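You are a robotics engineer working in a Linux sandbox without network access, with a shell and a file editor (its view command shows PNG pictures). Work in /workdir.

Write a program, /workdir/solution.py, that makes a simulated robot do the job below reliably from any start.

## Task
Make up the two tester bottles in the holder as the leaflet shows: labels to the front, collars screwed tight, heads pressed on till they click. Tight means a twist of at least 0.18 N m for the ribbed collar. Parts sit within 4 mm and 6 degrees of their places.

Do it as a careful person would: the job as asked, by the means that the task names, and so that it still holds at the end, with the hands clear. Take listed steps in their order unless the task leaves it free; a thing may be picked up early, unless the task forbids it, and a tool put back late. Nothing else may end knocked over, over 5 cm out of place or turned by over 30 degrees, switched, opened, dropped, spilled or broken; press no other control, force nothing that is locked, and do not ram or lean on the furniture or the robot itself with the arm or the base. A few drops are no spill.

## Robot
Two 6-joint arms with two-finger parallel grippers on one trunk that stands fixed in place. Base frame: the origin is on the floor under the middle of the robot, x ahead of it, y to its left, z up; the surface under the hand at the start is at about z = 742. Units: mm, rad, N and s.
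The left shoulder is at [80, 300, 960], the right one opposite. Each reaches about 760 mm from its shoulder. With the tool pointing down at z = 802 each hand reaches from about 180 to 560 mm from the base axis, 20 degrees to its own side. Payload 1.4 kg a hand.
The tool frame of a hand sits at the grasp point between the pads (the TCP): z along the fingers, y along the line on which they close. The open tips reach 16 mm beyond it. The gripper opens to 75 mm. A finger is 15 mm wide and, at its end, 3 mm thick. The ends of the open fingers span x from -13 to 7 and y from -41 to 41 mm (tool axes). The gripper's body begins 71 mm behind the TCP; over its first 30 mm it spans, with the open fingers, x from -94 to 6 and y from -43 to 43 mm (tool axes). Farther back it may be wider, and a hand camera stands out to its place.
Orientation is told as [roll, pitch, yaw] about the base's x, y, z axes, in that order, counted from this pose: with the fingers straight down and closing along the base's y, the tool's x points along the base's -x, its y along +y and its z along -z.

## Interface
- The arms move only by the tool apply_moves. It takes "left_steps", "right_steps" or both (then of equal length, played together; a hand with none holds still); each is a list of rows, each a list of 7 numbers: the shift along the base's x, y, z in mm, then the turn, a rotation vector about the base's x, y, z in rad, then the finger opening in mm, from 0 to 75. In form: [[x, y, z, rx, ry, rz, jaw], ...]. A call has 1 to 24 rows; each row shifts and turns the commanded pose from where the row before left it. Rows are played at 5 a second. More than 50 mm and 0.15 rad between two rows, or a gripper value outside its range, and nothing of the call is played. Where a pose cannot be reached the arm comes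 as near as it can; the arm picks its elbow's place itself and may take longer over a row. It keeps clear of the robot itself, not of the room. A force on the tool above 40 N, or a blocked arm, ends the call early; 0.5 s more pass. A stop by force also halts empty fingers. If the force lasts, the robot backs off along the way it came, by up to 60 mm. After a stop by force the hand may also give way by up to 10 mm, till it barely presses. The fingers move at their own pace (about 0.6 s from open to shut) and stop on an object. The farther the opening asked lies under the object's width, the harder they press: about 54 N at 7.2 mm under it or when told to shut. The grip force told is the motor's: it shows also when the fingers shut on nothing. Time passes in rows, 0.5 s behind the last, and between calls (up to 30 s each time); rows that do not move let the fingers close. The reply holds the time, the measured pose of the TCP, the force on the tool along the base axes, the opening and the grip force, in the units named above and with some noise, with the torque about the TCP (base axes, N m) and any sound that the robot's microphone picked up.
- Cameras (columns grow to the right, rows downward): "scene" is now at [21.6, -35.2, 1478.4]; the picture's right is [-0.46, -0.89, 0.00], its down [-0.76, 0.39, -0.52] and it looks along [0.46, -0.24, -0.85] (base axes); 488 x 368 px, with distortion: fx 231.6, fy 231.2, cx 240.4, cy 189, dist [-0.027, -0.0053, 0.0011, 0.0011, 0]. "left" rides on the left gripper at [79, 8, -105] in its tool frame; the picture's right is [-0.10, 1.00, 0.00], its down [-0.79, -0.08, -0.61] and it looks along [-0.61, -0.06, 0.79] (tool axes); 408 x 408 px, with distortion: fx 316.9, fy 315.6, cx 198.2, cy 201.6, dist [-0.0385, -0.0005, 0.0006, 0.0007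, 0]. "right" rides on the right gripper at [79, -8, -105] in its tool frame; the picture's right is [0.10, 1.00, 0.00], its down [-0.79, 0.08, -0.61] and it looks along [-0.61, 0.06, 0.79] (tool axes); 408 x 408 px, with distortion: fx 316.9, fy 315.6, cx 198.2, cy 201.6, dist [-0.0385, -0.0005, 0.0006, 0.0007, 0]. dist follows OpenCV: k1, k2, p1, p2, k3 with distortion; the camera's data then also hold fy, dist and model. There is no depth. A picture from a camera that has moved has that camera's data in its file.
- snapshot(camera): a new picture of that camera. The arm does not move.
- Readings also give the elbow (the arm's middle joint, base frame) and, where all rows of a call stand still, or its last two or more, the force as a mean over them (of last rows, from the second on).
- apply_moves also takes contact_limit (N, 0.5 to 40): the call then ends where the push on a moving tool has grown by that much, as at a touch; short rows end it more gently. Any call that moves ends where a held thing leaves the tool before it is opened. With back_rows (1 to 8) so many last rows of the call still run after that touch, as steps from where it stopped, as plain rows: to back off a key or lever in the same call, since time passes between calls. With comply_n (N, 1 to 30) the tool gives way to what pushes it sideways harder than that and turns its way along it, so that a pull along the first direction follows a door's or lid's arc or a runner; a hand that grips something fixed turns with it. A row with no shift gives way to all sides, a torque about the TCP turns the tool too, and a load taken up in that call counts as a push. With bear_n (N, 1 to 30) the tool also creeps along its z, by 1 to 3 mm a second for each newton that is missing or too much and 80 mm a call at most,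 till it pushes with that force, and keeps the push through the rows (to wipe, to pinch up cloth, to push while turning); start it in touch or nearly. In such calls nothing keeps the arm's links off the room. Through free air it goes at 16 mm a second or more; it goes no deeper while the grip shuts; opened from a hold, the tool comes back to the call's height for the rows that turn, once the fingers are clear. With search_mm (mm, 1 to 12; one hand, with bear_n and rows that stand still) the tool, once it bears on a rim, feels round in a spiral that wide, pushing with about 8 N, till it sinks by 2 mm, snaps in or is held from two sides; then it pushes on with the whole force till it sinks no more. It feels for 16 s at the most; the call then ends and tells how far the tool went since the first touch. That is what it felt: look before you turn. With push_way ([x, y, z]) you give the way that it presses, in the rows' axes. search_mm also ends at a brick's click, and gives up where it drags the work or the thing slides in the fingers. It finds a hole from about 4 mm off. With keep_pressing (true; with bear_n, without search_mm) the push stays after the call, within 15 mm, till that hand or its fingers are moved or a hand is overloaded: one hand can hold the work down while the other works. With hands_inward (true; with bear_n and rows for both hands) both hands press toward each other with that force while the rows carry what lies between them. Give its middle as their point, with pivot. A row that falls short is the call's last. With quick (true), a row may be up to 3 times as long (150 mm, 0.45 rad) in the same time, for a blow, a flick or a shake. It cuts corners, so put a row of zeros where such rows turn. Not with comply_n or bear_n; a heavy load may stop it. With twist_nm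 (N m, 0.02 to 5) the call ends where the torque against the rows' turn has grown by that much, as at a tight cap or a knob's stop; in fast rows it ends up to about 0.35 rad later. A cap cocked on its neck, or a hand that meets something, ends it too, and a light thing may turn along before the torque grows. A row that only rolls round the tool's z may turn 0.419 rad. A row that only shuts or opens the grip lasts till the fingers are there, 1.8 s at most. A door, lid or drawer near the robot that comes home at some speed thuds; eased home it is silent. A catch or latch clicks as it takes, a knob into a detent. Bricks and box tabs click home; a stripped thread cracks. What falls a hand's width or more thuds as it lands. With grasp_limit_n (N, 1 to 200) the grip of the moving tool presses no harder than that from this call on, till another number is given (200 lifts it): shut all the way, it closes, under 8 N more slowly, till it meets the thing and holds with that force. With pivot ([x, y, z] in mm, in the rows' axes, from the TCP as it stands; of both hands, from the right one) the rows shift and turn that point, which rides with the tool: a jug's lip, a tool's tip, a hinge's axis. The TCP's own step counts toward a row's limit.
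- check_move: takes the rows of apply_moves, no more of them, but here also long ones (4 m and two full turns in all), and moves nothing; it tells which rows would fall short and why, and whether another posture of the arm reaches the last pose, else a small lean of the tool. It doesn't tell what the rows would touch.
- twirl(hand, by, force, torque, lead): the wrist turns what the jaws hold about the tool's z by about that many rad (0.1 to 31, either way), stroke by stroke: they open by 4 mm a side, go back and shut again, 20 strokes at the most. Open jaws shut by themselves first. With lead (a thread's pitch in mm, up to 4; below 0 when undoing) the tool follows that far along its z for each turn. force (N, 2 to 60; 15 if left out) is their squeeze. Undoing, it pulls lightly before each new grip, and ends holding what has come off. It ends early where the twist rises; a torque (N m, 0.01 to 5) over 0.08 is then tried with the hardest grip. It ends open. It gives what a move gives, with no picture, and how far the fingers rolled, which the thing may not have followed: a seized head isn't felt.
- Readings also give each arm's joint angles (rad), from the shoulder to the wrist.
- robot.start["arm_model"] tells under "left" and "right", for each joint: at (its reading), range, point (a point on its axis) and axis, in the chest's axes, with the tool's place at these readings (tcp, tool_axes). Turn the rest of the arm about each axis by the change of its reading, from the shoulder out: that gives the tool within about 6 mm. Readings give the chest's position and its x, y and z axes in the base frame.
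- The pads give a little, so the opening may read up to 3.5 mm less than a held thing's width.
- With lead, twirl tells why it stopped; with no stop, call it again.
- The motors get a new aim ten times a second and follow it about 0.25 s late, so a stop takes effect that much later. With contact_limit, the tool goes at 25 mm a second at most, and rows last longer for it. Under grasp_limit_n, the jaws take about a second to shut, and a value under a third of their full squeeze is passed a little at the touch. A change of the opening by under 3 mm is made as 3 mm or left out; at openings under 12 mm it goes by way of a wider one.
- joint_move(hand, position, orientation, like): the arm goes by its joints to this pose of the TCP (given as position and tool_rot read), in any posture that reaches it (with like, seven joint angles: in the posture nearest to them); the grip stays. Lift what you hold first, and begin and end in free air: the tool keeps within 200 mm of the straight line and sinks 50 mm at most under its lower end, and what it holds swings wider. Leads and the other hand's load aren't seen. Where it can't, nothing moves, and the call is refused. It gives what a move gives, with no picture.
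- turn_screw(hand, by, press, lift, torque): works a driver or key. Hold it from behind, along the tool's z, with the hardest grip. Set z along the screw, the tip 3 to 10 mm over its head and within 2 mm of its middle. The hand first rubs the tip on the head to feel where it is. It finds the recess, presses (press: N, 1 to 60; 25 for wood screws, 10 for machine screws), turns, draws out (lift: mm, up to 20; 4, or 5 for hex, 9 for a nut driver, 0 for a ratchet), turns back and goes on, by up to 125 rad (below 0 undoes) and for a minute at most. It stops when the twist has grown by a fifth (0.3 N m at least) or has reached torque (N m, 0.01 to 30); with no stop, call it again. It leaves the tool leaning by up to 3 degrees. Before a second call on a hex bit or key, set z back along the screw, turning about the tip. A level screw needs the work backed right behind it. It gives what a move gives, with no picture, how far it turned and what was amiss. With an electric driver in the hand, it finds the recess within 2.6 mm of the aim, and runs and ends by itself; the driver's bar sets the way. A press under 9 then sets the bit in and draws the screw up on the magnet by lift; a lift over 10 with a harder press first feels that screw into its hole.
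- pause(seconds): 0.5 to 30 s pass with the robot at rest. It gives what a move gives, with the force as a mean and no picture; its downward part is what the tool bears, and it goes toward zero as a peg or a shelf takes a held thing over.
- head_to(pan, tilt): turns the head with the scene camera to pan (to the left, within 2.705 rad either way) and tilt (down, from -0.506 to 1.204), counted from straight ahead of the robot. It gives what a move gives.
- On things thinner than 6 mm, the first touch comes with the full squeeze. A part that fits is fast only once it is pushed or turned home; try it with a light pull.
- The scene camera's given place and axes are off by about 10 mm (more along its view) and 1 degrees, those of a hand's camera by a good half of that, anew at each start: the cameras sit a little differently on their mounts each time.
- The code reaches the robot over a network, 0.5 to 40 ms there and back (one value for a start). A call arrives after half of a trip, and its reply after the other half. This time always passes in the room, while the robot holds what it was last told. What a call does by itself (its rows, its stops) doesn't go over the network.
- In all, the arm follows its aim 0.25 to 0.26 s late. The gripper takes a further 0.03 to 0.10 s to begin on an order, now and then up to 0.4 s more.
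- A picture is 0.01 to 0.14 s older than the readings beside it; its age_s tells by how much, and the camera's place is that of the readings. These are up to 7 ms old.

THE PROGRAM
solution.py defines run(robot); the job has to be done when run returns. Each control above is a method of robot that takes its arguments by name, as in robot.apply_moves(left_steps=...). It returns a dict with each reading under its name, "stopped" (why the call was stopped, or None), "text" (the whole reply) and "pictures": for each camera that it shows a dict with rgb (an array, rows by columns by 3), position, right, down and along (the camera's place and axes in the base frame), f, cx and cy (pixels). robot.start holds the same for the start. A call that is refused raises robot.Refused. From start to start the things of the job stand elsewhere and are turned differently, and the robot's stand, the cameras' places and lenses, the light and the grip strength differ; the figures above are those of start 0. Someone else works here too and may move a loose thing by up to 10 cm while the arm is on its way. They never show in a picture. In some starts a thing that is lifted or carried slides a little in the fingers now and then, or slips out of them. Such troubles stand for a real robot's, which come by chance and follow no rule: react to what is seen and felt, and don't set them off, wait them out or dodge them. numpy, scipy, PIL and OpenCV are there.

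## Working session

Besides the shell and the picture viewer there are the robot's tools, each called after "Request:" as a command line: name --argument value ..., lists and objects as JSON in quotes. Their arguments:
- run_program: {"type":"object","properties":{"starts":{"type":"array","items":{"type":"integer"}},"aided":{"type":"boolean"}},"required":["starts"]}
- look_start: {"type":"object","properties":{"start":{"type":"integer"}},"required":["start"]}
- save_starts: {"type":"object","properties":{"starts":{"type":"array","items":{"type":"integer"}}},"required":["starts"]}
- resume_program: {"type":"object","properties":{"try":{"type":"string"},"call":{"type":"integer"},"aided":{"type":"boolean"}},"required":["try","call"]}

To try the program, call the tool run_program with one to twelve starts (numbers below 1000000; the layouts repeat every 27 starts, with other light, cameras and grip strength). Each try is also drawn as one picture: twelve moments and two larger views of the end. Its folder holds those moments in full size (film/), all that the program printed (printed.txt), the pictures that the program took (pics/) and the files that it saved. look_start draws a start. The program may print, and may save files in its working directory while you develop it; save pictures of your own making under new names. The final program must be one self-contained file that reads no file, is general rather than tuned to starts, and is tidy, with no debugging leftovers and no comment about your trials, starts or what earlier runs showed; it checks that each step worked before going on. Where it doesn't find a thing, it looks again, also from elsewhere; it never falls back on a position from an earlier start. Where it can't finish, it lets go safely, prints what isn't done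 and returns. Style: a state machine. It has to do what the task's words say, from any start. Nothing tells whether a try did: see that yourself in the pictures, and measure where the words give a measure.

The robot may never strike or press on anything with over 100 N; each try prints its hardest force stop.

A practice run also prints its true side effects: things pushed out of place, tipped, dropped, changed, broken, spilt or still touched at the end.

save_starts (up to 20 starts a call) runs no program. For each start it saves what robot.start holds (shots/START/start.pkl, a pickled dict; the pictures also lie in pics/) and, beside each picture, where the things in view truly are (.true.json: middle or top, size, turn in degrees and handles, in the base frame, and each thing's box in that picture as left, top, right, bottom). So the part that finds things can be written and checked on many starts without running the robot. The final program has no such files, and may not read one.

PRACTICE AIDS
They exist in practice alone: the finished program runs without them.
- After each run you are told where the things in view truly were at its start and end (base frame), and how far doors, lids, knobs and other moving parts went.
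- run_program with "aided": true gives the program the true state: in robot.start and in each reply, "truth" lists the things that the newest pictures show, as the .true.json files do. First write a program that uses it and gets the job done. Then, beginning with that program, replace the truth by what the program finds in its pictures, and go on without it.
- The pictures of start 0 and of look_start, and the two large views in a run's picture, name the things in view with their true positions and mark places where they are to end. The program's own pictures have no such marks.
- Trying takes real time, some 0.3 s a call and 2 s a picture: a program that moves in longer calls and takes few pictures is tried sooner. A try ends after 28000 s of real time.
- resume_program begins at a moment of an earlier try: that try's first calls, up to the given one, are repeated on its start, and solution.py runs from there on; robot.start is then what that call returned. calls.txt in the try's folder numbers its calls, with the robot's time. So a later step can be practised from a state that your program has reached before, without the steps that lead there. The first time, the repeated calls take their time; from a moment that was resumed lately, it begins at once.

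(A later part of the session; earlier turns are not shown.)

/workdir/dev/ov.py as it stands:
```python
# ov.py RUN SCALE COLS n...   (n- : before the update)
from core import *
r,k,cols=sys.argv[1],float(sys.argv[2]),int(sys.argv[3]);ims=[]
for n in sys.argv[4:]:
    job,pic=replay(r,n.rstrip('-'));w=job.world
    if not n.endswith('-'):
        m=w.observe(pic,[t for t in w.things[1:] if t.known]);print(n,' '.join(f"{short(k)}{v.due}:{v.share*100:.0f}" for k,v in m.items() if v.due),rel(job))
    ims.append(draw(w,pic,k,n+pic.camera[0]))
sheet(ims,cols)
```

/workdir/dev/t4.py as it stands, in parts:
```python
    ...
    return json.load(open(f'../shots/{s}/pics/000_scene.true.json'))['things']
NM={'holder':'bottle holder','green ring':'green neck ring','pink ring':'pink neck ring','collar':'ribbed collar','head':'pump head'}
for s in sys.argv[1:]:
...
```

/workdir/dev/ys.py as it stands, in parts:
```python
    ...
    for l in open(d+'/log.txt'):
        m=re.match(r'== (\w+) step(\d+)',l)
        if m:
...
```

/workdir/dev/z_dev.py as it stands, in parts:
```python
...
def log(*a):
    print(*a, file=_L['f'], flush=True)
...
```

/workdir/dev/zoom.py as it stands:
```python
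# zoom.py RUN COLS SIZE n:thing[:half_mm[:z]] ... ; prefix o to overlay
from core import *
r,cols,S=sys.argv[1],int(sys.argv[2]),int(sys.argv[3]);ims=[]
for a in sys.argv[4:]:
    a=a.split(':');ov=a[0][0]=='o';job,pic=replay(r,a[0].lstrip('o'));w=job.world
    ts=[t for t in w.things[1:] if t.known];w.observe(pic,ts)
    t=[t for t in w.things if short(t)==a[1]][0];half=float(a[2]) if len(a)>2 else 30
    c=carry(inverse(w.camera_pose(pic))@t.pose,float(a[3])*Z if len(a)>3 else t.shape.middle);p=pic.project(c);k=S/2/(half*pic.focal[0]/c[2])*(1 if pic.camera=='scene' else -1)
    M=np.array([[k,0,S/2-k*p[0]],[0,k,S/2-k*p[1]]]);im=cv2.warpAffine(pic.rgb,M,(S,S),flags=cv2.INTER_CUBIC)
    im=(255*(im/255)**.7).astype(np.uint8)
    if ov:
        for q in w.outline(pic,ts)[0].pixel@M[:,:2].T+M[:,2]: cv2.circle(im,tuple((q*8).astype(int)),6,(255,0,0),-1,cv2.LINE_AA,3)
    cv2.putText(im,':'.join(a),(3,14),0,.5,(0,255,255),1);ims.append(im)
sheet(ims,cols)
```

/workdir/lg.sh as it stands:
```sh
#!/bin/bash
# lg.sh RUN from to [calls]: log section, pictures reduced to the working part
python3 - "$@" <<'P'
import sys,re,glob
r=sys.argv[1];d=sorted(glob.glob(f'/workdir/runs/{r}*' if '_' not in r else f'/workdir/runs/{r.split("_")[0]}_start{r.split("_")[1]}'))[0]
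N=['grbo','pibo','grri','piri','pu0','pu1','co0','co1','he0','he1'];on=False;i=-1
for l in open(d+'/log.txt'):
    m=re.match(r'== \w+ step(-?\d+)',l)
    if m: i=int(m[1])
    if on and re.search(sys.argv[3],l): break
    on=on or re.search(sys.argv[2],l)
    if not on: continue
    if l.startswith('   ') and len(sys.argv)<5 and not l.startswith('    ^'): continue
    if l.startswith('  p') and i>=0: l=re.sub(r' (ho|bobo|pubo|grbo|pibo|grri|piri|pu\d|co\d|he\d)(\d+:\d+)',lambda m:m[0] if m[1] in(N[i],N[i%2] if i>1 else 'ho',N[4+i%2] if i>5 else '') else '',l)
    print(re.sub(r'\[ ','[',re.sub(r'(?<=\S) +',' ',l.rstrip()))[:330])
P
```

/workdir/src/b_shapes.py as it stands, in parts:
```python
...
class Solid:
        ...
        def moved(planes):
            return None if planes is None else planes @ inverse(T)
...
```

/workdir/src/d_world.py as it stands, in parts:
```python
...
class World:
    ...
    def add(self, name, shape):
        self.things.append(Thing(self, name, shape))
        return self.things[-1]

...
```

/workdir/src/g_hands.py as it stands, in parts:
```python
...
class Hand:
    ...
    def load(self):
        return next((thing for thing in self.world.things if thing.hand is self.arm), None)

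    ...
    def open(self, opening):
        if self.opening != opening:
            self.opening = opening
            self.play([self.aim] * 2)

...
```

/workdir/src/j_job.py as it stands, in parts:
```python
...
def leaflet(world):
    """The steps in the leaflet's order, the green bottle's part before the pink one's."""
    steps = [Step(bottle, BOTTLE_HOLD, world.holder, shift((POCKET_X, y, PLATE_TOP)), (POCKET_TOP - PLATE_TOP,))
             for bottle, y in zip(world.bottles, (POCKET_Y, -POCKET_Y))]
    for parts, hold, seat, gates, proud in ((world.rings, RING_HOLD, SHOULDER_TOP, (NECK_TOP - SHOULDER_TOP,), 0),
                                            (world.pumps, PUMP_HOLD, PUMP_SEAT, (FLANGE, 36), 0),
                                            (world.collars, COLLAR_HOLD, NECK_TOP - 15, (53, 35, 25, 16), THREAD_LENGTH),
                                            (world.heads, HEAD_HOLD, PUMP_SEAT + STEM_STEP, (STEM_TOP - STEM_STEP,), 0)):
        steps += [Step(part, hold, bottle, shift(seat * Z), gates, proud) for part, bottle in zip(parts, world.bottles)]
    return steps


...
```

```bash
cd /workdir/dev && sed -n 38,41p ../runs/025_start11/log.txt | cut -c1-150; python3 zoom.py 025_11 3 360 o13:he1:70 13:he1:70 o189:he1:50 189:he1:50 35:he1:70 o35:he1:70 && cp /tmp/m.png /tmp/m1.png && python3 ov.py 025_11 1.3 2 12 13
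```

```text
  p11 r ho642:74 bobo89:75 pubo188:89 grbo5:74 grri41:79 piri26:82 T[4.  4.3 3.3] T[5.9 3.9 3.3]
   c26 t44 r n9 d[ 89.2 -80.9 -43.2] r[ -0.2   0.1 -53.8] j75  -> [ 390.2 -235.8  898.4] F[-1.3  1.   1.1] M[-0.02, 0.02, 0.01] g75.0/0.0  
  p12 r ho215:76 pubo419:84 T[3.5 3.7 4.1] T[4.2 3.5 4.1]
  find co0 True [ 469.1 -203.9  745.3] h-100 t0 ([464.0, -207.0, 751.0], -84.0, 0)
12 ho215:76 pubo419:84  T[3.47 3.7  4.14] T[4.19 3.53 4.15]
13 ho203:73 pubo424:88 co043:84 co193:82 he076:88 he171:57  T[3.56 3.64 4.11] T[4.1  3.52 4.1 ]
```

View /tmp/m1.png

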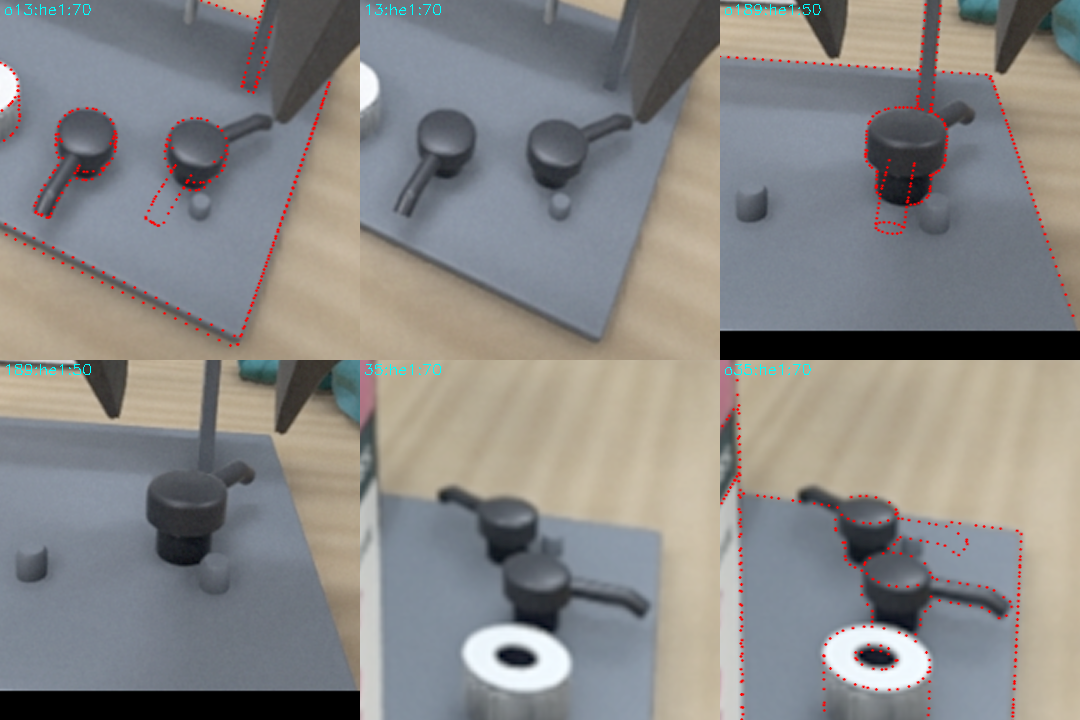

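View /tmp/m.png

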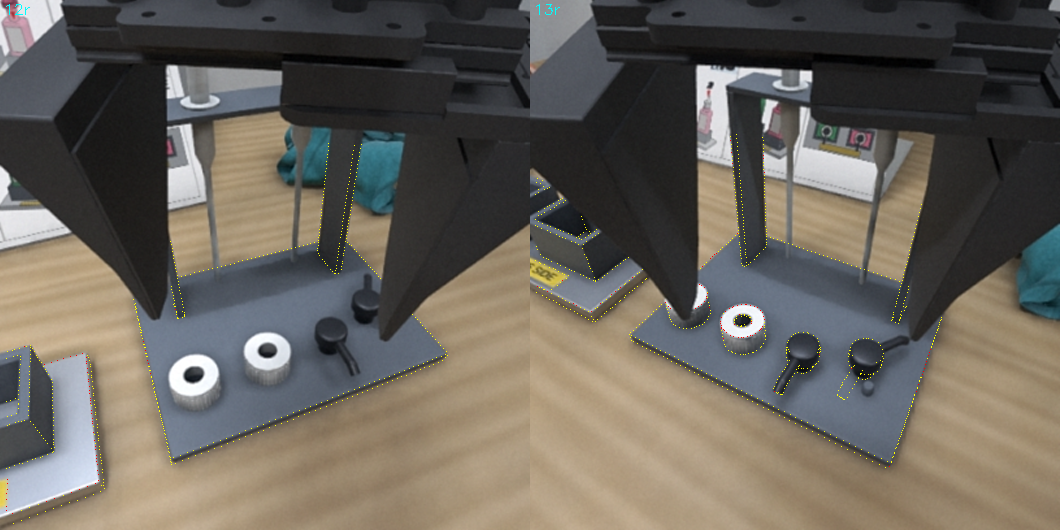

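```bash
cd /workdir && ./lg.sh 025_9 'CHOOSE step6 collar call36' 'CARRY step7' c | cut -c1-200 | tail -32; ./lg.sh 025_9 'PICK step8' 'PICK step8 head call487' c| cut -c1-200; grep -E 'find (co|he)' runs/025_start9/log.txt | head -4
```

```text
== CHOOSE step6 collar call363 cpu61
  p145 s grbo51:82 co014:73 seat[0. 0.1 0.4] ax[-0. -0.1] btilt0.3 T[17.4 5.1 -3.6] T[16.8 4.9 -4. ]
== PICK step7 collar call364 cpu61
   c365 t483 l n15 d[-17.6 -248.7 -143.3] r[5.5 -5.8 -92.7] j48 -> [436.1 -178.8 823.7] F[-1.5 3.6 1.8] M[0.06, 0.04, 0.0] g48.5/0.1
      lag [-0.4 -1. -2.2] [1.1 4.9 0.5 -6.9 -1.1 2.7]
  p146 l co1163:18 T[-20.1 14.9 -3.9] T[17.7 5.2 -3.9]
!! Trouble it is not where it was
== RECOVER step7 collar call366 cpu62
== CHOOSE step7 collar call366 cpu62
  p147 s
== LOCATE step7 collar call367 cpu62
   c368 t489 l n24 d[-200.8 688. 226.8] r[1.6 26.3 110.7] j48 -> [238.7 508.1 1047.9] F[-1.3 -2.3 -2.6] M[0.04, -0.07, -0.03] g48.5/0.0
   c369 t490 l n1 d[-18. 3. -0.4] r[-0.5 0.8 3.3] j48 -> [219.7 512.1 1048.5] F[1.9 2.4 2.8] M[0.03, -0.06, 0.0] g48.5/0.0
      lag [-2.6 -0.7 0.1] [-2.5 -2.8 1.6 6.6 5.8 -0.5]
   c370 t492 r n11 d[121. 274.1 -147.3] r[2.3 3.7 66. ] j75 -> [342.7 -225.2 896.7] F[-1.6 -0.7 -0.1] M[-0.02, 0.06, -0.05] g74.9/0.0
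      lag [-2.1 -0.5 -3.1] [0.8 1.6 11.3 -6.9 0.8 -0.8]
  p148 r pibo14:96
  find co1 True [523.6 -198. 747.5] h52 t0 ([505.0, -203.0, 762.0], -89.0, 0)
== PICK step7 collar call371 cpu64
   c372 t496 r n2 d[0. 0. 0.] r[0. 0. 0.] j48 -> [342.4 -225.7 895.9] F[-0.4 -0.2 -0.5] M[-0.03, 0.02, 0.01] g47.9/0.0
   c373 t498 r n7 d[134.5 20. -96.3] r[5.2 -38.7 -12.4] j48 -> [475.2 -206. 796.5] F[-1.5 -1.7 1.6] M[-0.01, 0.02, 0.02] g47.9/0.0
      lag [2. 0.8 3.9] [2.7 -7.8 -4.3 4. 6.2 1.8]
  p149 r co1126:93 T[19.5 4.8 -4.5] T[17.6 5.2 -4.2]
   c375 t500 r n4 d[16.8 2.5 -19. ] r[0.1 -0.5 0. ] j48 -> [491.9 -204. 777.7] F[-3.6 -0.9 1.9] M[0.02, -0.01, -0.01] g47.9/0.1
  p150 r co1147:94 T[19.3 4.8 -4.4] T[17.6 5.2 -4.2]
   c377 t501 r n4 d[9.8 -1.1 -15. ] r[-0.1 -0. -0.2] j48 -> [502.2 -206.2 762.8] F[-2.3 0.6 0.9] M[0.02, 0.01, -0.03] g47.9/0.0
   c378 t502 r n2 d[-0.2 0.6 -0.1] r[0. 0. 0.1] j48 -> [502.5 -205.4 762.9] F[-1.7 -0.6 1.6] M[-0.02, 0.06, -0.04] g47.9/0.1
   c379 t503 r n2 d[-0.2 0.2 -0.1] r[0. 0. 0.1] j48 -> [502.1 -204.8 762.7] F[1.1 0.4 1.6] M[0.01, 0.02, -0.03] g47.9/0.1
  p151 r co1138:87 T[19.2 4.8 -4.4] T[17.6 5.2 -4.2]
   c381 t506 r n3 d[0. 0. 0.] r[0. 0. 0.] j0 {'grasp_limit_n': 20} -> [502.6 -204.1 763.1] F[-1. 0.3 -1.2] M[0.0, -0.03, 0.02] g31.4/16.9
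   c382 t509 r n16 d[1.8 -0.4 171.1] r[0. -0.1 0.2] j0 -> [504. -202.6 932.4] F[-0.3 -0.2 -2.3] M[-0.01, -0.07, 0.03] g31.4/17.3
      lag [-0.4 -2.4 1.3] [-6.3 -5.6 1.7 2.9 -4.7 -4.3]
== PICK step8 head call473 cpu81
   c474 t654 r n2 d[0. 0. 0.] r[0. 0. 0.] j40 -> [470. -40.8 954.7] F[-0.9 -0.2 -0.3] M[0.02, -0.01, 0.02] g40.3/0.0
   c475 t657 r n12 d[-48.7 -205.6 -150.6] r[-4.6 -4.2 -69.3] j40 -> [419.6 -246.8 805.6] F[3.3 0.7 -0.5] M[0.02, 0.1, 0.05] g40.3/0.1
  p182 r he0105:9 T[12. 33.1 0.4]/93 T[15.5 5.1 -4.3]
!! Trouble it is not where it was
== RECOVER step8 head call476 cpu81
== CHOOSE step8 head call476 cpu81
  p183 s grbo50:80 pu014:99
== LOCATE step8 head call477 cpu81
   c478 t660 r n7 d[-84.4 -15.5 88.6] r[-9.2 38.3 -7.4] j40 -> [337.3 -260.7 891.2] F[-0.1 -0.1 -1.9] M[0.05, -0.03, -0.01] g40.3/0.0
      lag [-1. -1.4 2.2] [-1.3 -7. -1.6 8.9 4.4 -3. ]
   c479 t661 r n2 d[0. 0. 0.] r[0. 0. 0.] j75 -> [337.5 -260.6 891.6] F[-0.4 0.1 -1.6] M[0.04, 0.0, 0.01] g75.0/0.0
  p184 r
  find he0 False [466.1 -233.4 750.4] h-2 t0 ([441.0, -266.0, 761.0], 2.0, 93)
   c481 t665 r n10 d[-116. -238.8 148.9] r[-2.4 -3.3 -58.9] j75 -> [217.5 -499.8 1041.6] F[-0.4 0.8 -1.2] M[-0.07, -0.02, -0.04] g75.0/0.1
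      lag [3.1 -0.7 0.1] [8.3 9.6 -9. -0.1 0.9 0.9]
   c482 t670 l n21 d[146.4 -645.1 -165.6] r[-3.5 -1.6 -103.4] j75 -> [363.6 -132.4 883.1] F[-2.6 4.8 -0.4] M[0.05, 0.04, 0.04] g75.0/0.2
  p185 l
  find he0 False [466.1 -233.4 750.4] h-2 t0 ([441.0, -266.0, 761.0], 2.0, 93)
   c484 t676 l n23 d[-145.7 643.5 165.1] r[-7.7 5.9 103.2] j75 -> [218.1 510.9 1047.7] F[1.3 0.8 2.1] M[0.01, 0.03, 0.02] g75.0/0.0
   c485 t679 r n11 d[227. 234.3 -110.6] r[2.5 3.4 57.1] j75 -> [447.2 -267.1 931.1] F[-4. 0.1 -1.3] M[0.0, 0.02, 0.0] g75.0/0.0
      lag [-2.7 1.6 -0.1] [4.5 -12. 18.2 -7.8 2.6 10.3]
  p186 r
  find he0 True [474.5 -252.6 759. ] h-12 t97 ([441.0, -266.0, 761.0], 2.0, 93)
== PICK step8 head call486 cpu85
!! Trouble no grip brings the head to its place
== RECOVER step8 head call486 cpu87
== CHOOSE step8 head call486 cpu87
  p187 s grbo50:80 pu014:100 he022:80 T[19. 5.6 -5.3]/93 T[15.6 5.3 -4.9]
  find co0 True [ 474.7 -131.8  755.4] h172 t0 ([471.0, -129.0, 762.0], -159.0, 0)
  find co1 True [ 452.2 -191.9  755.4] h75 t0 ([449.0, -189.0, 762.0], -92.0, 0)
  find he0 True [ 455.1 -242.1  753.2] h-2 t1 ([434.0, -238.0, 763.0], -92.0, 0)
  find he1 True [ 451.2 -291.8  754.7] h-3 t0 ([432.0, -288.0, 763.0], -92.0, 0)
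```

```bash
cd /workdir && cat > dev/tr.py <<'P'
# tr.py RUN [name]: truth changes of things that are not being worked on
import pickle,glob,sys,numpy as np,re
r=sys.argv[1];d=f'/workdir/runs/{r.split("_")[0]}_start{r.split("_")[1]}'
last=None
for f in sorted(glob.glob(d+'/st/p*.pkl')):
    cam,_,T=pickle.load(open(f,'rb'))
    s=[(x['centre'],x.get('yaw'),x.get('tilt')) for x in T if sys.argv[2] in x['name']]
    if s and s!=last and int(sys.argv[3])<=int(f[-7:-4])<=int(sys.argv[4]): print(f[-7:-4],cam[0],s)
    last=s or last
P
python3 dev/tr.py 025_9 head 140 190; cd dev; python3 ov.py 025_9 0.9 3 146 148 151 182 184 186
```

```text
152 l [([441.0, -266.0, 761.0], 2.0, 93), ([444.0, -301.0, 762.0], -90.0, 13)]
146 pubo297:78 co1163:18 he094:20 he141:90  T[-20.09  14.9   -3.89] T[17.67  5.21 -3.88]
148 ho230:77 pubo376:95 pibo14:96 he074:49 he171:91 
151 pubo119:90 co1138:87 he0140:29  T[19.24  4.78 -4.44] T[17.57  5.17 -4.22]
182 ho91:85 pubo413:84 pibo31:100 he0105:9 he1108:33  T[12.03 33.14  0.42]/93 T[15.5   5.07 -4.27]
184 ho129:75 pubo378:96 pibo2:22 he169:45 
186 ho43:68 pubo499:89 he150:40 
```

View /tmp/m.png

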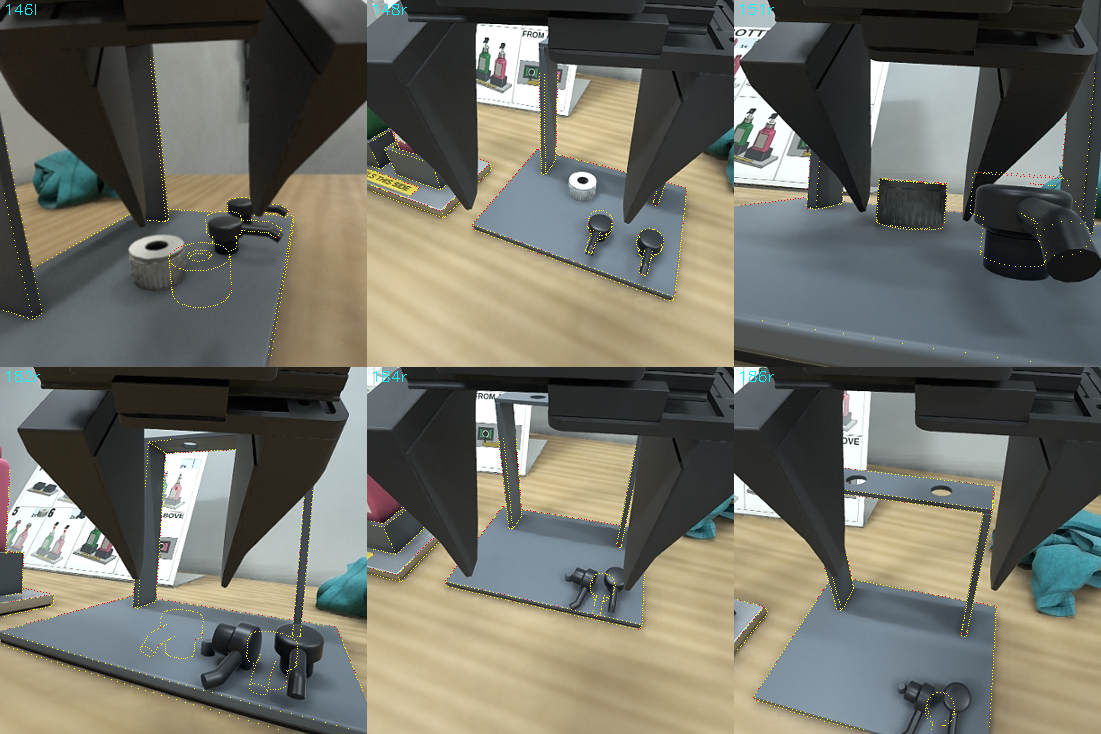

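```bash
cd /workdir && ./lg.sh 025_9 'CARRY step7' 'INSERT step7' c | cut -c1-200; python3 - <<'P'
import pickle
for n in (140,144,145,146,147,148,149,150,151,152):
    cam,_,T=pickle.load(open(f'/workdir/runs/025_start9/st/p{n}.pkl','rb'))
    print(n,[(x['name'][:6],x['centre'],x['yaw'],x['tilt']) for x in T if 'head' in x['name'] or 'coll' in x['name'] and x['centre'][2]<800])
P
ls runs/025_start9/film | head -20
```

```text
== CARRY step7 collar call382 cpu65
   c383 t512 r n10 d[-32.3 187.6 44.9] r[-0.4 1.5 31.2] j0 -> [472.2 -18. 977.6] F[-4. -2.4 -1.1] M[-0.01, -0.05, -0.04] g31.4/16.7
   c384 t515 l n15 d[143.3 -442.5 -44.8] r[1.3 -17.7 -86.7] j48 -> [361.8 68.5 1005.1] F[-4.5 1.7 -3.1] M[0.0, -0.06, 0.06] g48.5/0.0
   c385 t516 l n2 d[0. 0. 0.] r[0. 0. 0.] j75 -> [361.7 68.2 1005.2] F[-1.2 0.5 -0.7] M[0.02, 0.04, 0.05] g75.0/0.1
  p152 l pibo191:88 pu185:74 co137:92 seat[1.8 -2.2 66.2] ax[-4.7 0.7] btilt0.0 inhand[-0.2 -0.5 5.2] a[-41.8 3.3] T[17.6 4.6 -3.1] T[17.5 4.7 -4.3]
  p153 r pibo54:92 pu1145:90 co1139:89 seat[0.3 -2.5 64.7] ax[0.5 -0.1] btilt0.1 inhand[0.5 0.1 6. ] a[-44.4 -0.3] T[17.3 4.8 -4.6] T[17.6 5.3 -4.3]
  p154 l pibo192:87 pu185:75 co137:92 seat[0.8 -2. 64.8] ax[0.3 -0.4] btilt0.1 inhand[0.2 0.1 6.3] a[-44.1 -0.5] T[17.4 4.8 -4.5] T[17.2 5. -4.3]
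140 [('pump h', [434.0, -238.0, 763.0], -92.0, 0), ('ribbed', [449.0, -189.0, 762.0], -92.0, 0), ('pump h', [432.0, -288.0, 763.0], -92.0, 0)]
144 [('ribbed', [449.0, -189.0, 762.0], -92.0, 0)]
145 [('pump h', [434.0, -238.0, 763.0], -92.0, 0), ('ribbed', [449.0, -189.0, 762.0], -92.0, 0), ('pump h', [432.0, -288.0, 763.0], -92.0, 0)]
146 [('pump h', [434.0, -238.0, 763.0], -92.0, 0), ('ribbed', [488.0, -199.0, 762.0], -90.0, 0), ('pump h', [432.0, -288.0, 763.0], -92.0, 0)]
147 [('pump h', [434.0, -238.0, 763.0], -92.0, 0), ('ribbed', [505.0, -203.0, 762.0], -89.0, 0), ('pump h', [432.0, -288.0, 763.0], -92.0, 0)]
148 [('pump h', [434.0, -238.0, 763.0], -92.0, 0), ('ribbed', [505.0, -203.0, 762.0], -89.0, 0), ('pump h', [432.0, -288.0, 763.0], -92.0, 0)]
149 [('pump h', [434.0, -238.0, 763.0], -92.0, 0), ('ribbed', [505.0, -203.0, 762.0], -89.0, 0), ('pump h', [432.0, -288.0, 763.0], -92.0, 0)]
150 [('pump h', [434.0, -238.0, 763.0], -92.0, 0), ('ribbed', [505.0, -203.0, 762.0], -89.0, 0), ('pump h', [432.0, -288.0, 763.0], -92.0, 0)]
151 [('pump h', [434.0, -238.0, 763.0], -92.0, 0), ('ribbed', [505.0, -203.0, 762.0], -89.0, 0), ('pump h', [432.0, -288.0, 763.0], -92.0, 0)]
152 [('pump h', [441.0, -266.0, 761.0], 2.0, 93), ('pump h', [444.0, -301.0, 762.0], -90.0, 13)]
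00_0s.png
01_51s.png
02_85s.png
03_137s.png
04_205s.png
05_269s.png
06_409s.png
07_509s.png
08_613s.png
09_682s.png
10_688s.png
11_700s.png
```

View /workdir/runs/025_start9/film/07_509s.png

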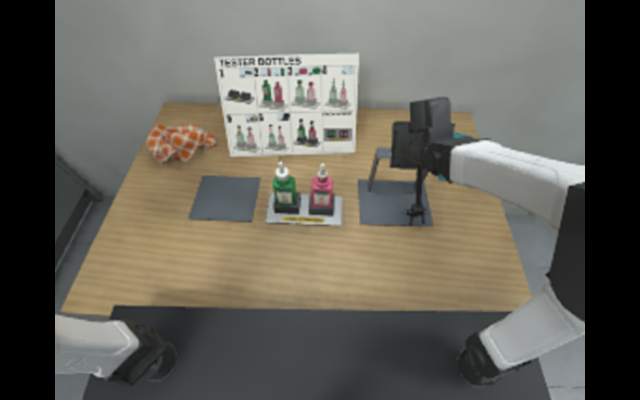

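```bash
cd /workdir && cat > dev/moved.py <<'P'
# moved.py RUNPREFIX: loose things whose truth changed while another step was being worked on
import pickle,glob,sys,numpy as np,re
N=['green bottle','pink bottle','green neck ring','pink neck ring','pump','pump','ribbed collar','ribbed collar','pump head','pump head']
for d in sorted(sum((glob.glob(f'/workdir/runs/{a}*') for a in sys.argv[1:]),[])):
    ctx={};st=None
    try: lines=open(d+'/log.txt').readlines()
    except: continue
    for l in lines:
        m=re.match(r'== (\w+) step(\d+)',l)
        if m: st=(m[1],int(m[2]))
        m=re.match(r'  p(\d+) ',l)
        if m: ctx[int(m[1])]=st
    known=[];prev=None
    for f in sorted(glob.glob(d+'/st/p*.pkl')):
        n=int(f[-7:-4]);cam,_,T=pickle.load(open(f,'rb'));c=ctx.get(n)
        if not c: continue
        used=set()
        pairs=sorted(((np.linalg.norm(np.subtract(x['centre'],k['centre'])),i,j) for i,x in enumerate(T) for j,k in enumerate(known) if k['name']==x['name']))
        got={}
        for dist,i,j in pairs:
            if i not in got and j not in used: got[i]=(j,dist);used.add(j)
        for i,x in enumerate(T):
            if i not in got: known.append(x);continue
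            j,dist=got[i];k=known[j]
            mine=x['name']==N[c[1]] and c[0] not in('PICK','LOCATE','SURVEY','INSPECT')
            if dist>5 and not mine and x['centre'][2]<850: print(d[-11:],n,c,x['name'],k['centre'],k['tilt'],'->',x['centre'],x['tilt'])
            known[j]=x
P
python3 dev/moved.py 01 02 | cut -c1-170 | head -40
```

```text
/015_start3 15 ('PICK', 7) ribbed collar [435.0, -264.0, 767.0] 0 -> [436.0, -263.0, 791.0] 0
/015_start3 35 ('PICK', 8) pump head [422.0, -366.0, 768.0] 0 -> [421.0, -366.0, 791.0] 0
/024_start1 184 ('INSERT', 8) green bottle [483.0, 44.0, 839.0] 1 -> [482.0, 46.0, 844.0] 0
/024_start1 186 ('INSERT', 8) green bottle [482.0, 46.0, 844.0] 0 -> [484.0, 44.0, 839.0] 2
/024_start1 210 ('INSERT', 8) green bottle [482.0, 46.0, 852.0] 1 -> [483.0, 46.0, 844.0] 1
/024_start1 243 ('CARRY', 8) green bottle [484.0, 43.0, 860.0] 1 -> [482.0, 45.0, 839.0] 0
/024_start1 260 ('INSERT', 8) green bottle [483.0, 45.0, 844.0] 0 -> [484.0, 44.0, 839.0] 2
/024_start1 275 ('CARRY', 8) green bottle [483.0, 44.0, 864.0] 1 -> [481.0, 45.0, 839.0] 0
/024_start1 311 ('INSERT', 9) pink bottle [461.0, -53.0, 845.0] 1 -> [462.0, -53.0, 839.0] 0
/024_start1 313 ('INSERT', 9) pink bottle [462.0, -53.0, 839.0] 0 -> [461.0, -54.0, 845.0] 0
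/024_start1 319 ('INSERT', 9) pink bottle [462.0, -53.0, 844.0] 1 -> [463.0, -53.0, 839.0] 1
/024_start4 187 ('INSERT', 8) green bottle [445.0, 113.0, 839.0] 0 -> [446.0, 112.0, 834.0] 1
/024_start4 193 ('INSERT', 8) green bottle [446.0, 113.0, 834.0] 1 -> [444.0, 114.0, 839.0] 0
/024_start4 195 ('INSERT', 8) green bottle [444.0, 114.0, 839.0] 0 -> [445.0, 114.0, 834.0] 0
/024_start4 201 ('INSERT', 8) green bottle [444.0, 113.0, 839.0] 1 -> [445.0, 113.0, 834.0] 1
/024_start4 208 ('CARRY', 8) green bottle [446.0, 112.0, 857.0] 1 -> [444.0, 113.0, 847.0] 0
/024_start4 211 ('INSERT', 8) green bottle [444.0, 113.0, 847.0] 0 -> [444.0, 114.0, 838.0] 0
/024_start4 215 ('INSERT', 8) green bottle [445.0, 113.0, 834.0] 0 -> [445.0, 113.0, 840.0] 0
/024_start4 217 ('INSERT', 8) green bottle [445.0, 113.0, 840.0] 0 -> [445.0, 113.0, 834.0] 0
/024_start4 223 ('INSERT', 8) green bottle [445.0, 113.0, 834.0] 0 -> [444.0, 113.0, 839.0] 1
/024_start4 227 ('INSERT', 8) green bottle [444.0, 114.0, 840.0] 1 -> [445.0, 113.0, 834.0] 0
/024_start4 229 ('INSERT', 8) green bottle [445.0, 113.0, 834.0] 0 -> [444.0, 114.0, 839.0] 1
/024_start4 231 ('INSERT', 8) green bottle [444.0, 114.0, 839.0] 1 -> [444.0, 113.0, 834.0] 1
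/024_start4 233 ('INSERT', 8) green bottle [444.0, 113.0, 834.0] 1 -> [444.0, 112.0, 840.0] 1
/024_start4 235 ('INSERT', 8) green bottle [444.0, 112.0, 840.0] 1 -> [445.0, 112.0, 834.0] 1
/024_start4 238 ('CARRY', 8) green bottle [446.0, 112.0, 857.0] 1 -> [444.0, 114.0, 846.0] 1
/024_start4 241 ('INSERT', 8) green bottle [444.0, 114.0, 846.0] 1 -> [445.0, 115.0, 840.0] 1
/024_start4 243 ('INSERT', 8) green bottle [445.0, 115.0, 840.0] 1 -> [446.0, 114.0, 834.0] 1
/024_start4 245 ('INSERT', 8) green bottle [446.0, 114.0, 834.0] 1 -> [444.0, 114.0, 839.0] 1
/024_start4 247 ('INSERT', 8) green bottle [444.0, 114.0, 839.0] 1 -> [446.0, 114.0, 834.0] 1
/024_start4 253 ('INSERT', 8) green bottle [445.0, 114.0, 840.0] 1 -> [446.0, 113.0, 834.0] 1
/024_start4 255 ('INSERT', 8) green bottle [446.0, 113.0, 834.0] 1 -> [445.0, 114.0, 839.0] 1
/024_start4 259 ('INSERT', 8) green bottle [446.0, 114.0, 834.0] 1 -> [444.0, 115.0, 839.0] 1
/024_start4 263 ('INSERT', 8) green bottle [444.0, 114.0, 840.0] 1 -> [445.0, 113.0, 834.0] 0
025_start11 239 ('CARRY', 9) pink bottle [497.0, -66.0, 861.0] 11 -> [495.0, -71.0, 844.0] 16
025_start11 242 ('PRESS', 9) pink bottle [495.0, -71.0, 844.0] 16 -> [497.0, -70.0, 838.0] 15
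/025_start9 146 ('PICK', 7) ribbed collar [449.0, -189.0, 762.0] 0 -> [488.0, -199.0, 762.0] 0
/025_start9 152 ('CARRY', 7) pump head [434.0, -238.0, 763.0] 0 -> [441.0, -266.0, 761.0] 93
/025_start9 152 ('CARRY', 7) pump head [432.0, -288.0, 763.0] 0 -> [444.0, -301.0, 762.0] 13
/025_start9 152 ('CARRY', 7) pump board [488.0, -217.0, 828.0] 0 -> [499.0, -228.0, 828.0] 0
```

```bash
cd /workdir && ./lg.sh 025_5 'PICK step6' 'INSERT step6' c | cut -c1-230 | tail -34; python3 dev/tr.py 025_5 collar 108 122
```

```text
  p119 r co096:36 seat[-0. -0.6 64.3] ax[0.3 -0.1] btilt0.1 inhand[-0.3 0. 7. ] a[-36.9 -0. ] T[55.3 227.3 207.1] T[8.9 4.6 -6.2]
  p120 l grbo196:91 pu085:67 co076:37 seat[-0.1 -0.6 64.4] ax[0.3 -0.1] btilt0.2 inhand[-0.3 0. 7. ] a[-36.9 -0. ] T[55.4 226.5 207. ] T[8.9 3.9 -6.3]
  p120 l co074:30 seat[-0.1 -0.6 64.4] ax[0.3 -0.1] btilt0.2 inhand[-0.3 0. 7. ] a[-36.9 -0. ] T[55.4 226.5 207. ] T[8.9 3.9 -6.3]
!! Trouble it can't be made out in the fingers
== RECOVER step6 collar call258 cpu51
== CHOOSE step6 collar call258 cpu51
  p121 s grbo65:73 pu030:78
== LOCATE step6 collar call259 cpu51
   c260 t331 l n18 d[-157.1 491.8 76.7] r[6.2 32.2 110.9] j75 -> [234.4 490.1 1044.9] F[-1.5 0.5 -2.4] M[0.06, -0.02, -0.05] g74.6/0.1
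   c261 t333 r n8 d[-124.2 -71.7 -60.2] r[-11.4 26.6 2.4] j0 -> [307.8 -200.5 923.5] F[-3.8 0.3 -1.8] M[0.02, -0.07, -0.03] g0.5/0.0
   c262 t334 r n2 d[0. 0. 0.] r[0. 0. 0.] j75 -> [307. -201.1 923.7] F[0.3 -0.3 -0.3] M[0.03, -0.04, 0.0] g74.9/0.0
  p122 r grbo183:90
  find co0 False [442.3 -122.5 963. ] h-138 t0 ([387.0, -349.0, 766.0], -121.0, 0)
   c264 t338 r n12 d[-79.3 -304.5 122.1] r[-1.7 -3.9 -74.9] j75 -> [227.1 -506. 1045.9] F[0.7 -1.7 0.1] M[-0.02, 0.0, -0.04] g74.9/0.1
   c265 t342 l n18 d[129.6 -508.7 -171.9] r[-1.3 -7.2 -97.8] j75 -> [363.4 -17.6 873.4] F[-1.6 2.1 0.1] M[0.03, 0.04, 0.03] g74.6/0.1
  p123 l grbo214:85
  find co0 True [398.3 -346.7 749.4] h-123 t0 ([387.0, -349.0, 766.0], -121.0, 0)
== PICK step6 collar call266 cpu53
   c267 t348 l n18 d[-129.8 509.1 171.2] r[1.5 7.3 97.8] j75 -> [234.4 491.8 1043.4] F[-0.3 -0.1 -1. ] M[0.04, 0.0, 0.05] g74.6/0.1
   c268 t350 r n2 d[0. 0. 0.] r[0. 0. 0.] j48 -> [226.8 -505.5 1046.8] F[0.3 0.6 -0.6] M[-0.01, 0.03, -0.02] g48.0/0.0
   c269 t353 r n11 d[143.4 171.4 -236.4] r[-20.1 -14.7 6.8] j48 -> [370.3 -332.8 810.1] F[-1.4 -0.5 2. ] M[0.07, 0.04, 0.06] g48.0/0.1
  p124 r co0132:86 T[11.3 2.7 -6.4] T[8.9 3.4 -6.1]
   c271 t355 r n4 d[9.3 -7.4 -24.4] r[-0.1 -0.1 0.2] j48 -> [379.2 -340.6 785.2] F[-1.8 0.4 0.8] M[-0.05, 0.06, -0.04] g48.0/0.0
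  p125 r co0143:87 T[11.3 2.7 -6.4] T[8.9 3.4 -6.2]
   c273 t356 r n4 d[5.5 -6.6 -16.1] r[0.1 -0.1 -0.2] j48 -> [385.3 -347.9 769. ] F[-0.3 -0.4 -0.2] M[-0.02, 0.01, 0.02] g48.0/0.1
  p126 r co0151:88 T[11.2 2.9 -6.3] T[8.9 3.5 -6.2]
   c275 t359 r n3 d[0. 0. 0.] r[0. 0. 0.] j0 {'grasp_limit_n': 20} -> [385.6 -348. 769. ] F[-0.4 0.3 0.9] M[-0.02, -0.01, 0.01] g30.7/16.3
   c276 t360 r n4 d[0.4 -0.2 24.9] r[-0.1 -0.1 -0.1] j0 -> [385.8 -348. 793.3] F[0.1 0.3 -2.2] M[0.01, -0.05, 0.0] g30.7/16.2
== CARRY step6 collar call276 cpu54
   c277 t365 r n22 d[45.4 218.5 189.9] r[-6.8 -6.6 65. ] j0 -> [432.1 -130. 983.5] F[-4.5 -3.2 -2.6] M[0.1, -0.06, -0.01] g30.7/16.4
   c278 t370 l n18 d[157.4 -492.6 -75.3] r[-6.5 -32.3 -111.6] j75 -> [390.3 -1.3 969.5] F[-1.3 1.3 0.2] M[-0.04, 0.02, 0.01] g74.6/0.2
  p127 l grbo201:92 pu081:71 co062:93 seat[-0. -0. 64.2] ax[1.3 -2.7] btilt0.2 inhand[0.1 0.1 6.5] a[-36.7 -2.9] T[9.7 4.8 -6.2] T[9. 2.9 -6.3]
  p128 r grbo66:81 pu0137:92 co0151:91 seat[0.9 -1.2 64.5] ax[0.8 -0.9] btilt0.2 inhand[-0.4 -0.1 6.1] a[-37.1 -1.1] T[9.9 3.7 -5.8] T[8.7 2.9 -6.3]
  p129 l grbo202:92 pu080:69 co055:95 seat[0.7 -1.3 64.5] ax[0.6 -1.1] btilt0.2 inhand[-0.3 -0.1 6. ] a[-36.9 -1.2] T[10.1 3.2 -5.9] T[8.9 2.4 -6.4]
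117 s [([387.0, -349.0, 766.0], -121.0, 0), ([375.0, -400.0, 766.0], -99.0, 0)]
```

```bash
cd /workdir && sed -n 541,556p runs/025_start10/log.txt | sed -E 's/ +/ /g' | cut -c1-250; sed -n 570,598p runs/025_start18/log.txt | grep -E 'twist|  p[0-9]' | sed -E 's/ +/ /g; s/stopped in row//' | cut -c1-250
```

```text
 c424 t584 l n3 d[0. 0. 0.] r[0. 0. 0.] j0 {'grasp_limit_n': 40} -> [430.7 131.4 917.6] F[-1.1 0.6 -0.5] M[-0.02, -0.02, -0.03] g30.7/32.4 Y260
 c425 t589 l n23 d[ 3.8 3.2 -0.4] r[ -2.9 -2. -109.9] j0 {'twist_nm': 0.45} -> [433.6 136.2 917.6] F[1.2 0.3 3.4] M[-0.03, -0.01, 0.01] g30.0/29.8 stopped in row 19 (left hand): the torque grew by the amount asked; th Y339
 c426 t590 l n2 d[0. 0. 0.] r[0. 0. 0.] j48 -> [433.8 136.5 917.6] F[-2.3 1.2 -0.2] M[0.02, -0.01, 0.02] g48.2/0.0 Y339
 c427 t593 l n12 d[-2.8 -4.4 0.4] r[ 2.1 1.2 84.8] j48 -> [431.4 132.3 917.7] F[ 4.3 -2.2 0.2] M[0.04, 0.04, 0.0] g48.2/0.1 Y339
 c428 t595 l n3 d[0. 0. 0.] r[0. 0. 0.] j0 {'grasp_limit_n': 24} -> [430.7 131.9 917.1] F[-2.6 0.9 1.5] M[0.02, 0.01, -0.03] g31.4/21.0 Y339
 c429 t597 l n24 d[0.3 2. 0. ] r[ -1.1 -0.7 -44.5] j0 {'twist_nm': 0.24} -> [431.3 133. 917.4] F[-2.9 1.3 0.1] M[0.01, -0.03, -0.01] g31.4/20.5 stopped in row 4 (left hand): the torque grew by the amount asked; the Y339
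 c430 t598 l n2 d[0. 0. 0.] r[0. 0. 0.] j48 -> [431. 132.6 917.4] F[ 1.9 -0.2 0.4] M[-0.01, 0.0, 0.0] g48.2/0.0 Y338
 c431 t599 l n2 d[-0.5 -1.2 0.6] r[-0.3 0.1 2. ] j48 -> [430.9 131.3 918.2] F[-1.1 1.8 0.6] M[0.02, 0.02, -0.01] g48.2/0.2 Y338
 c432 t600 l n3 d[0. 0. 0.] r[0. 0. 0.] j0 {'grasp_limit_n': 24} -> [429.8 131.6 918.4] F[-0.9 -0.4 -0.1] M[0.02, -0.02, -0.01] g32.3/0.1 stopped in row 1 (left hand): the force on the tool passed its limit a Y306
!! Trouble the left arm stopped in row 1 (left hand): the force on the tool passed its limit at 40 N (the readings are fr
== RECOVER step7 collar call432 cpu64
 c433 t601 l n2 d[0. 0. 0.] r[0. 0. 0.] j44 -> [430.7 131.6 918.8] F[-2.2 2.1 -0.1] M[0.0, -0.01, -0.02] g44.2/0.0 
 c434 t603 l n5 d[-7.1 -4.8 44.3] r[0. 0. 0.] j44 -> [423.1 126.3 963. ] F[-3.7 2.2 -2.4] M[-0.05, -0.02, 0.0] g44.2/0.0 
== CHOOSE step7 collar call434 cpu64
 p170 s ho173:61 bobo49:98 pubo205:86 grbo43:74 pibo30:77 grri12:71 piri5:32 pu010:91 pu19:76 co022:86 co116:59 he020:80 he120:85 seat[ 0.4 -0.1 6. ] ax[-0.4 -0.1] btilt0.2 T[-9.8 5.9 19.5] T[-10.4 5.5 13.4]
== TIGHTEN step7 collar call435 cpu64
 c457 t644 r n24 d[-2.7 0.9 -0.3] r[ 0.1 -0.4 -44.8] j0 {'twist_nm': 0.24} -> [522.6 -30.7 917.1] F[-2.7 -1.7 -0.4] M[0.03, 0.01, 0.04] g30.8/21.2  6 (right hand): the torque grew by the amount asked; th Y69
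 c461 t650 r n24 d[-3. 0.8 -0.2] r[ 0.1 -0.5 -44.8] j0 {'twist_nm': 0.24} -> [524.2 -31. 918.6] F[-2.7 -0.7 0.7] M[0.0, -0.06, 0.01] g30.1/21.6  4 (right hand): the torque grew by the amount asked; th Y71
 c465 t656 r n24 d[-2.9 0.8 -0.2] r[ 0.1 -0.5 -44.8] j0 {'twist_nm': 0.24} -> [523.9 -30.7 917.6] F[-3.5 0.2 -0.8] M[0.04, 0.05, 0.11] g30.1/25.6  5 (right hand): the torque grew by the amount asked; th Y73
 c469 t663 r n24 d[-3. 1.1 -0.4] r[ 0.2 -0.6 -44.8] j0 {'twist_nm': 0.24} -> [523.6 -31.1 918.3] F[-2.9 -1.1 0.1] M[0.05, -0.04, 0.01] g30.1/23.9  6 (right hand): the torque grew by the amount asked; th Y73
 c473 t669 r n24 d[-2.9 1. -0.2] r[ 0.1 -0.4 -44.8] j0 {'twist_nm': 0.24} -> [524. -31.4 917.7] F[-3.3 -0.7 0.7] M[0.02, -0.04, 0.02] g30.1/24.0  6 (right hand): the torque grew by the amount asked; th Y75
 c477 t676 r n24 d[-2.9 0.9 -0. ] r[ 0.2 -0.5 -44.8] j0 {'twist_nm': 0.24} -> [523.4 -30.8 917.3] F[-1.9 -0.3 0.6] M[0.03, 0.08, 0.15] g30.1/23.2  6 (right hand): the torque grew by the amount asked; th Y76
 p168 r bobo27:100 pibo60:83 piri118:80 pu017:96 pu161:81 co014:88 co1120:87 seat[-0.1 0.1 1.1] ax[ 0. -0.1] btilt0.1 T[-5.4 11.7 5.9] T[-5.3 11.7 4.8]
```

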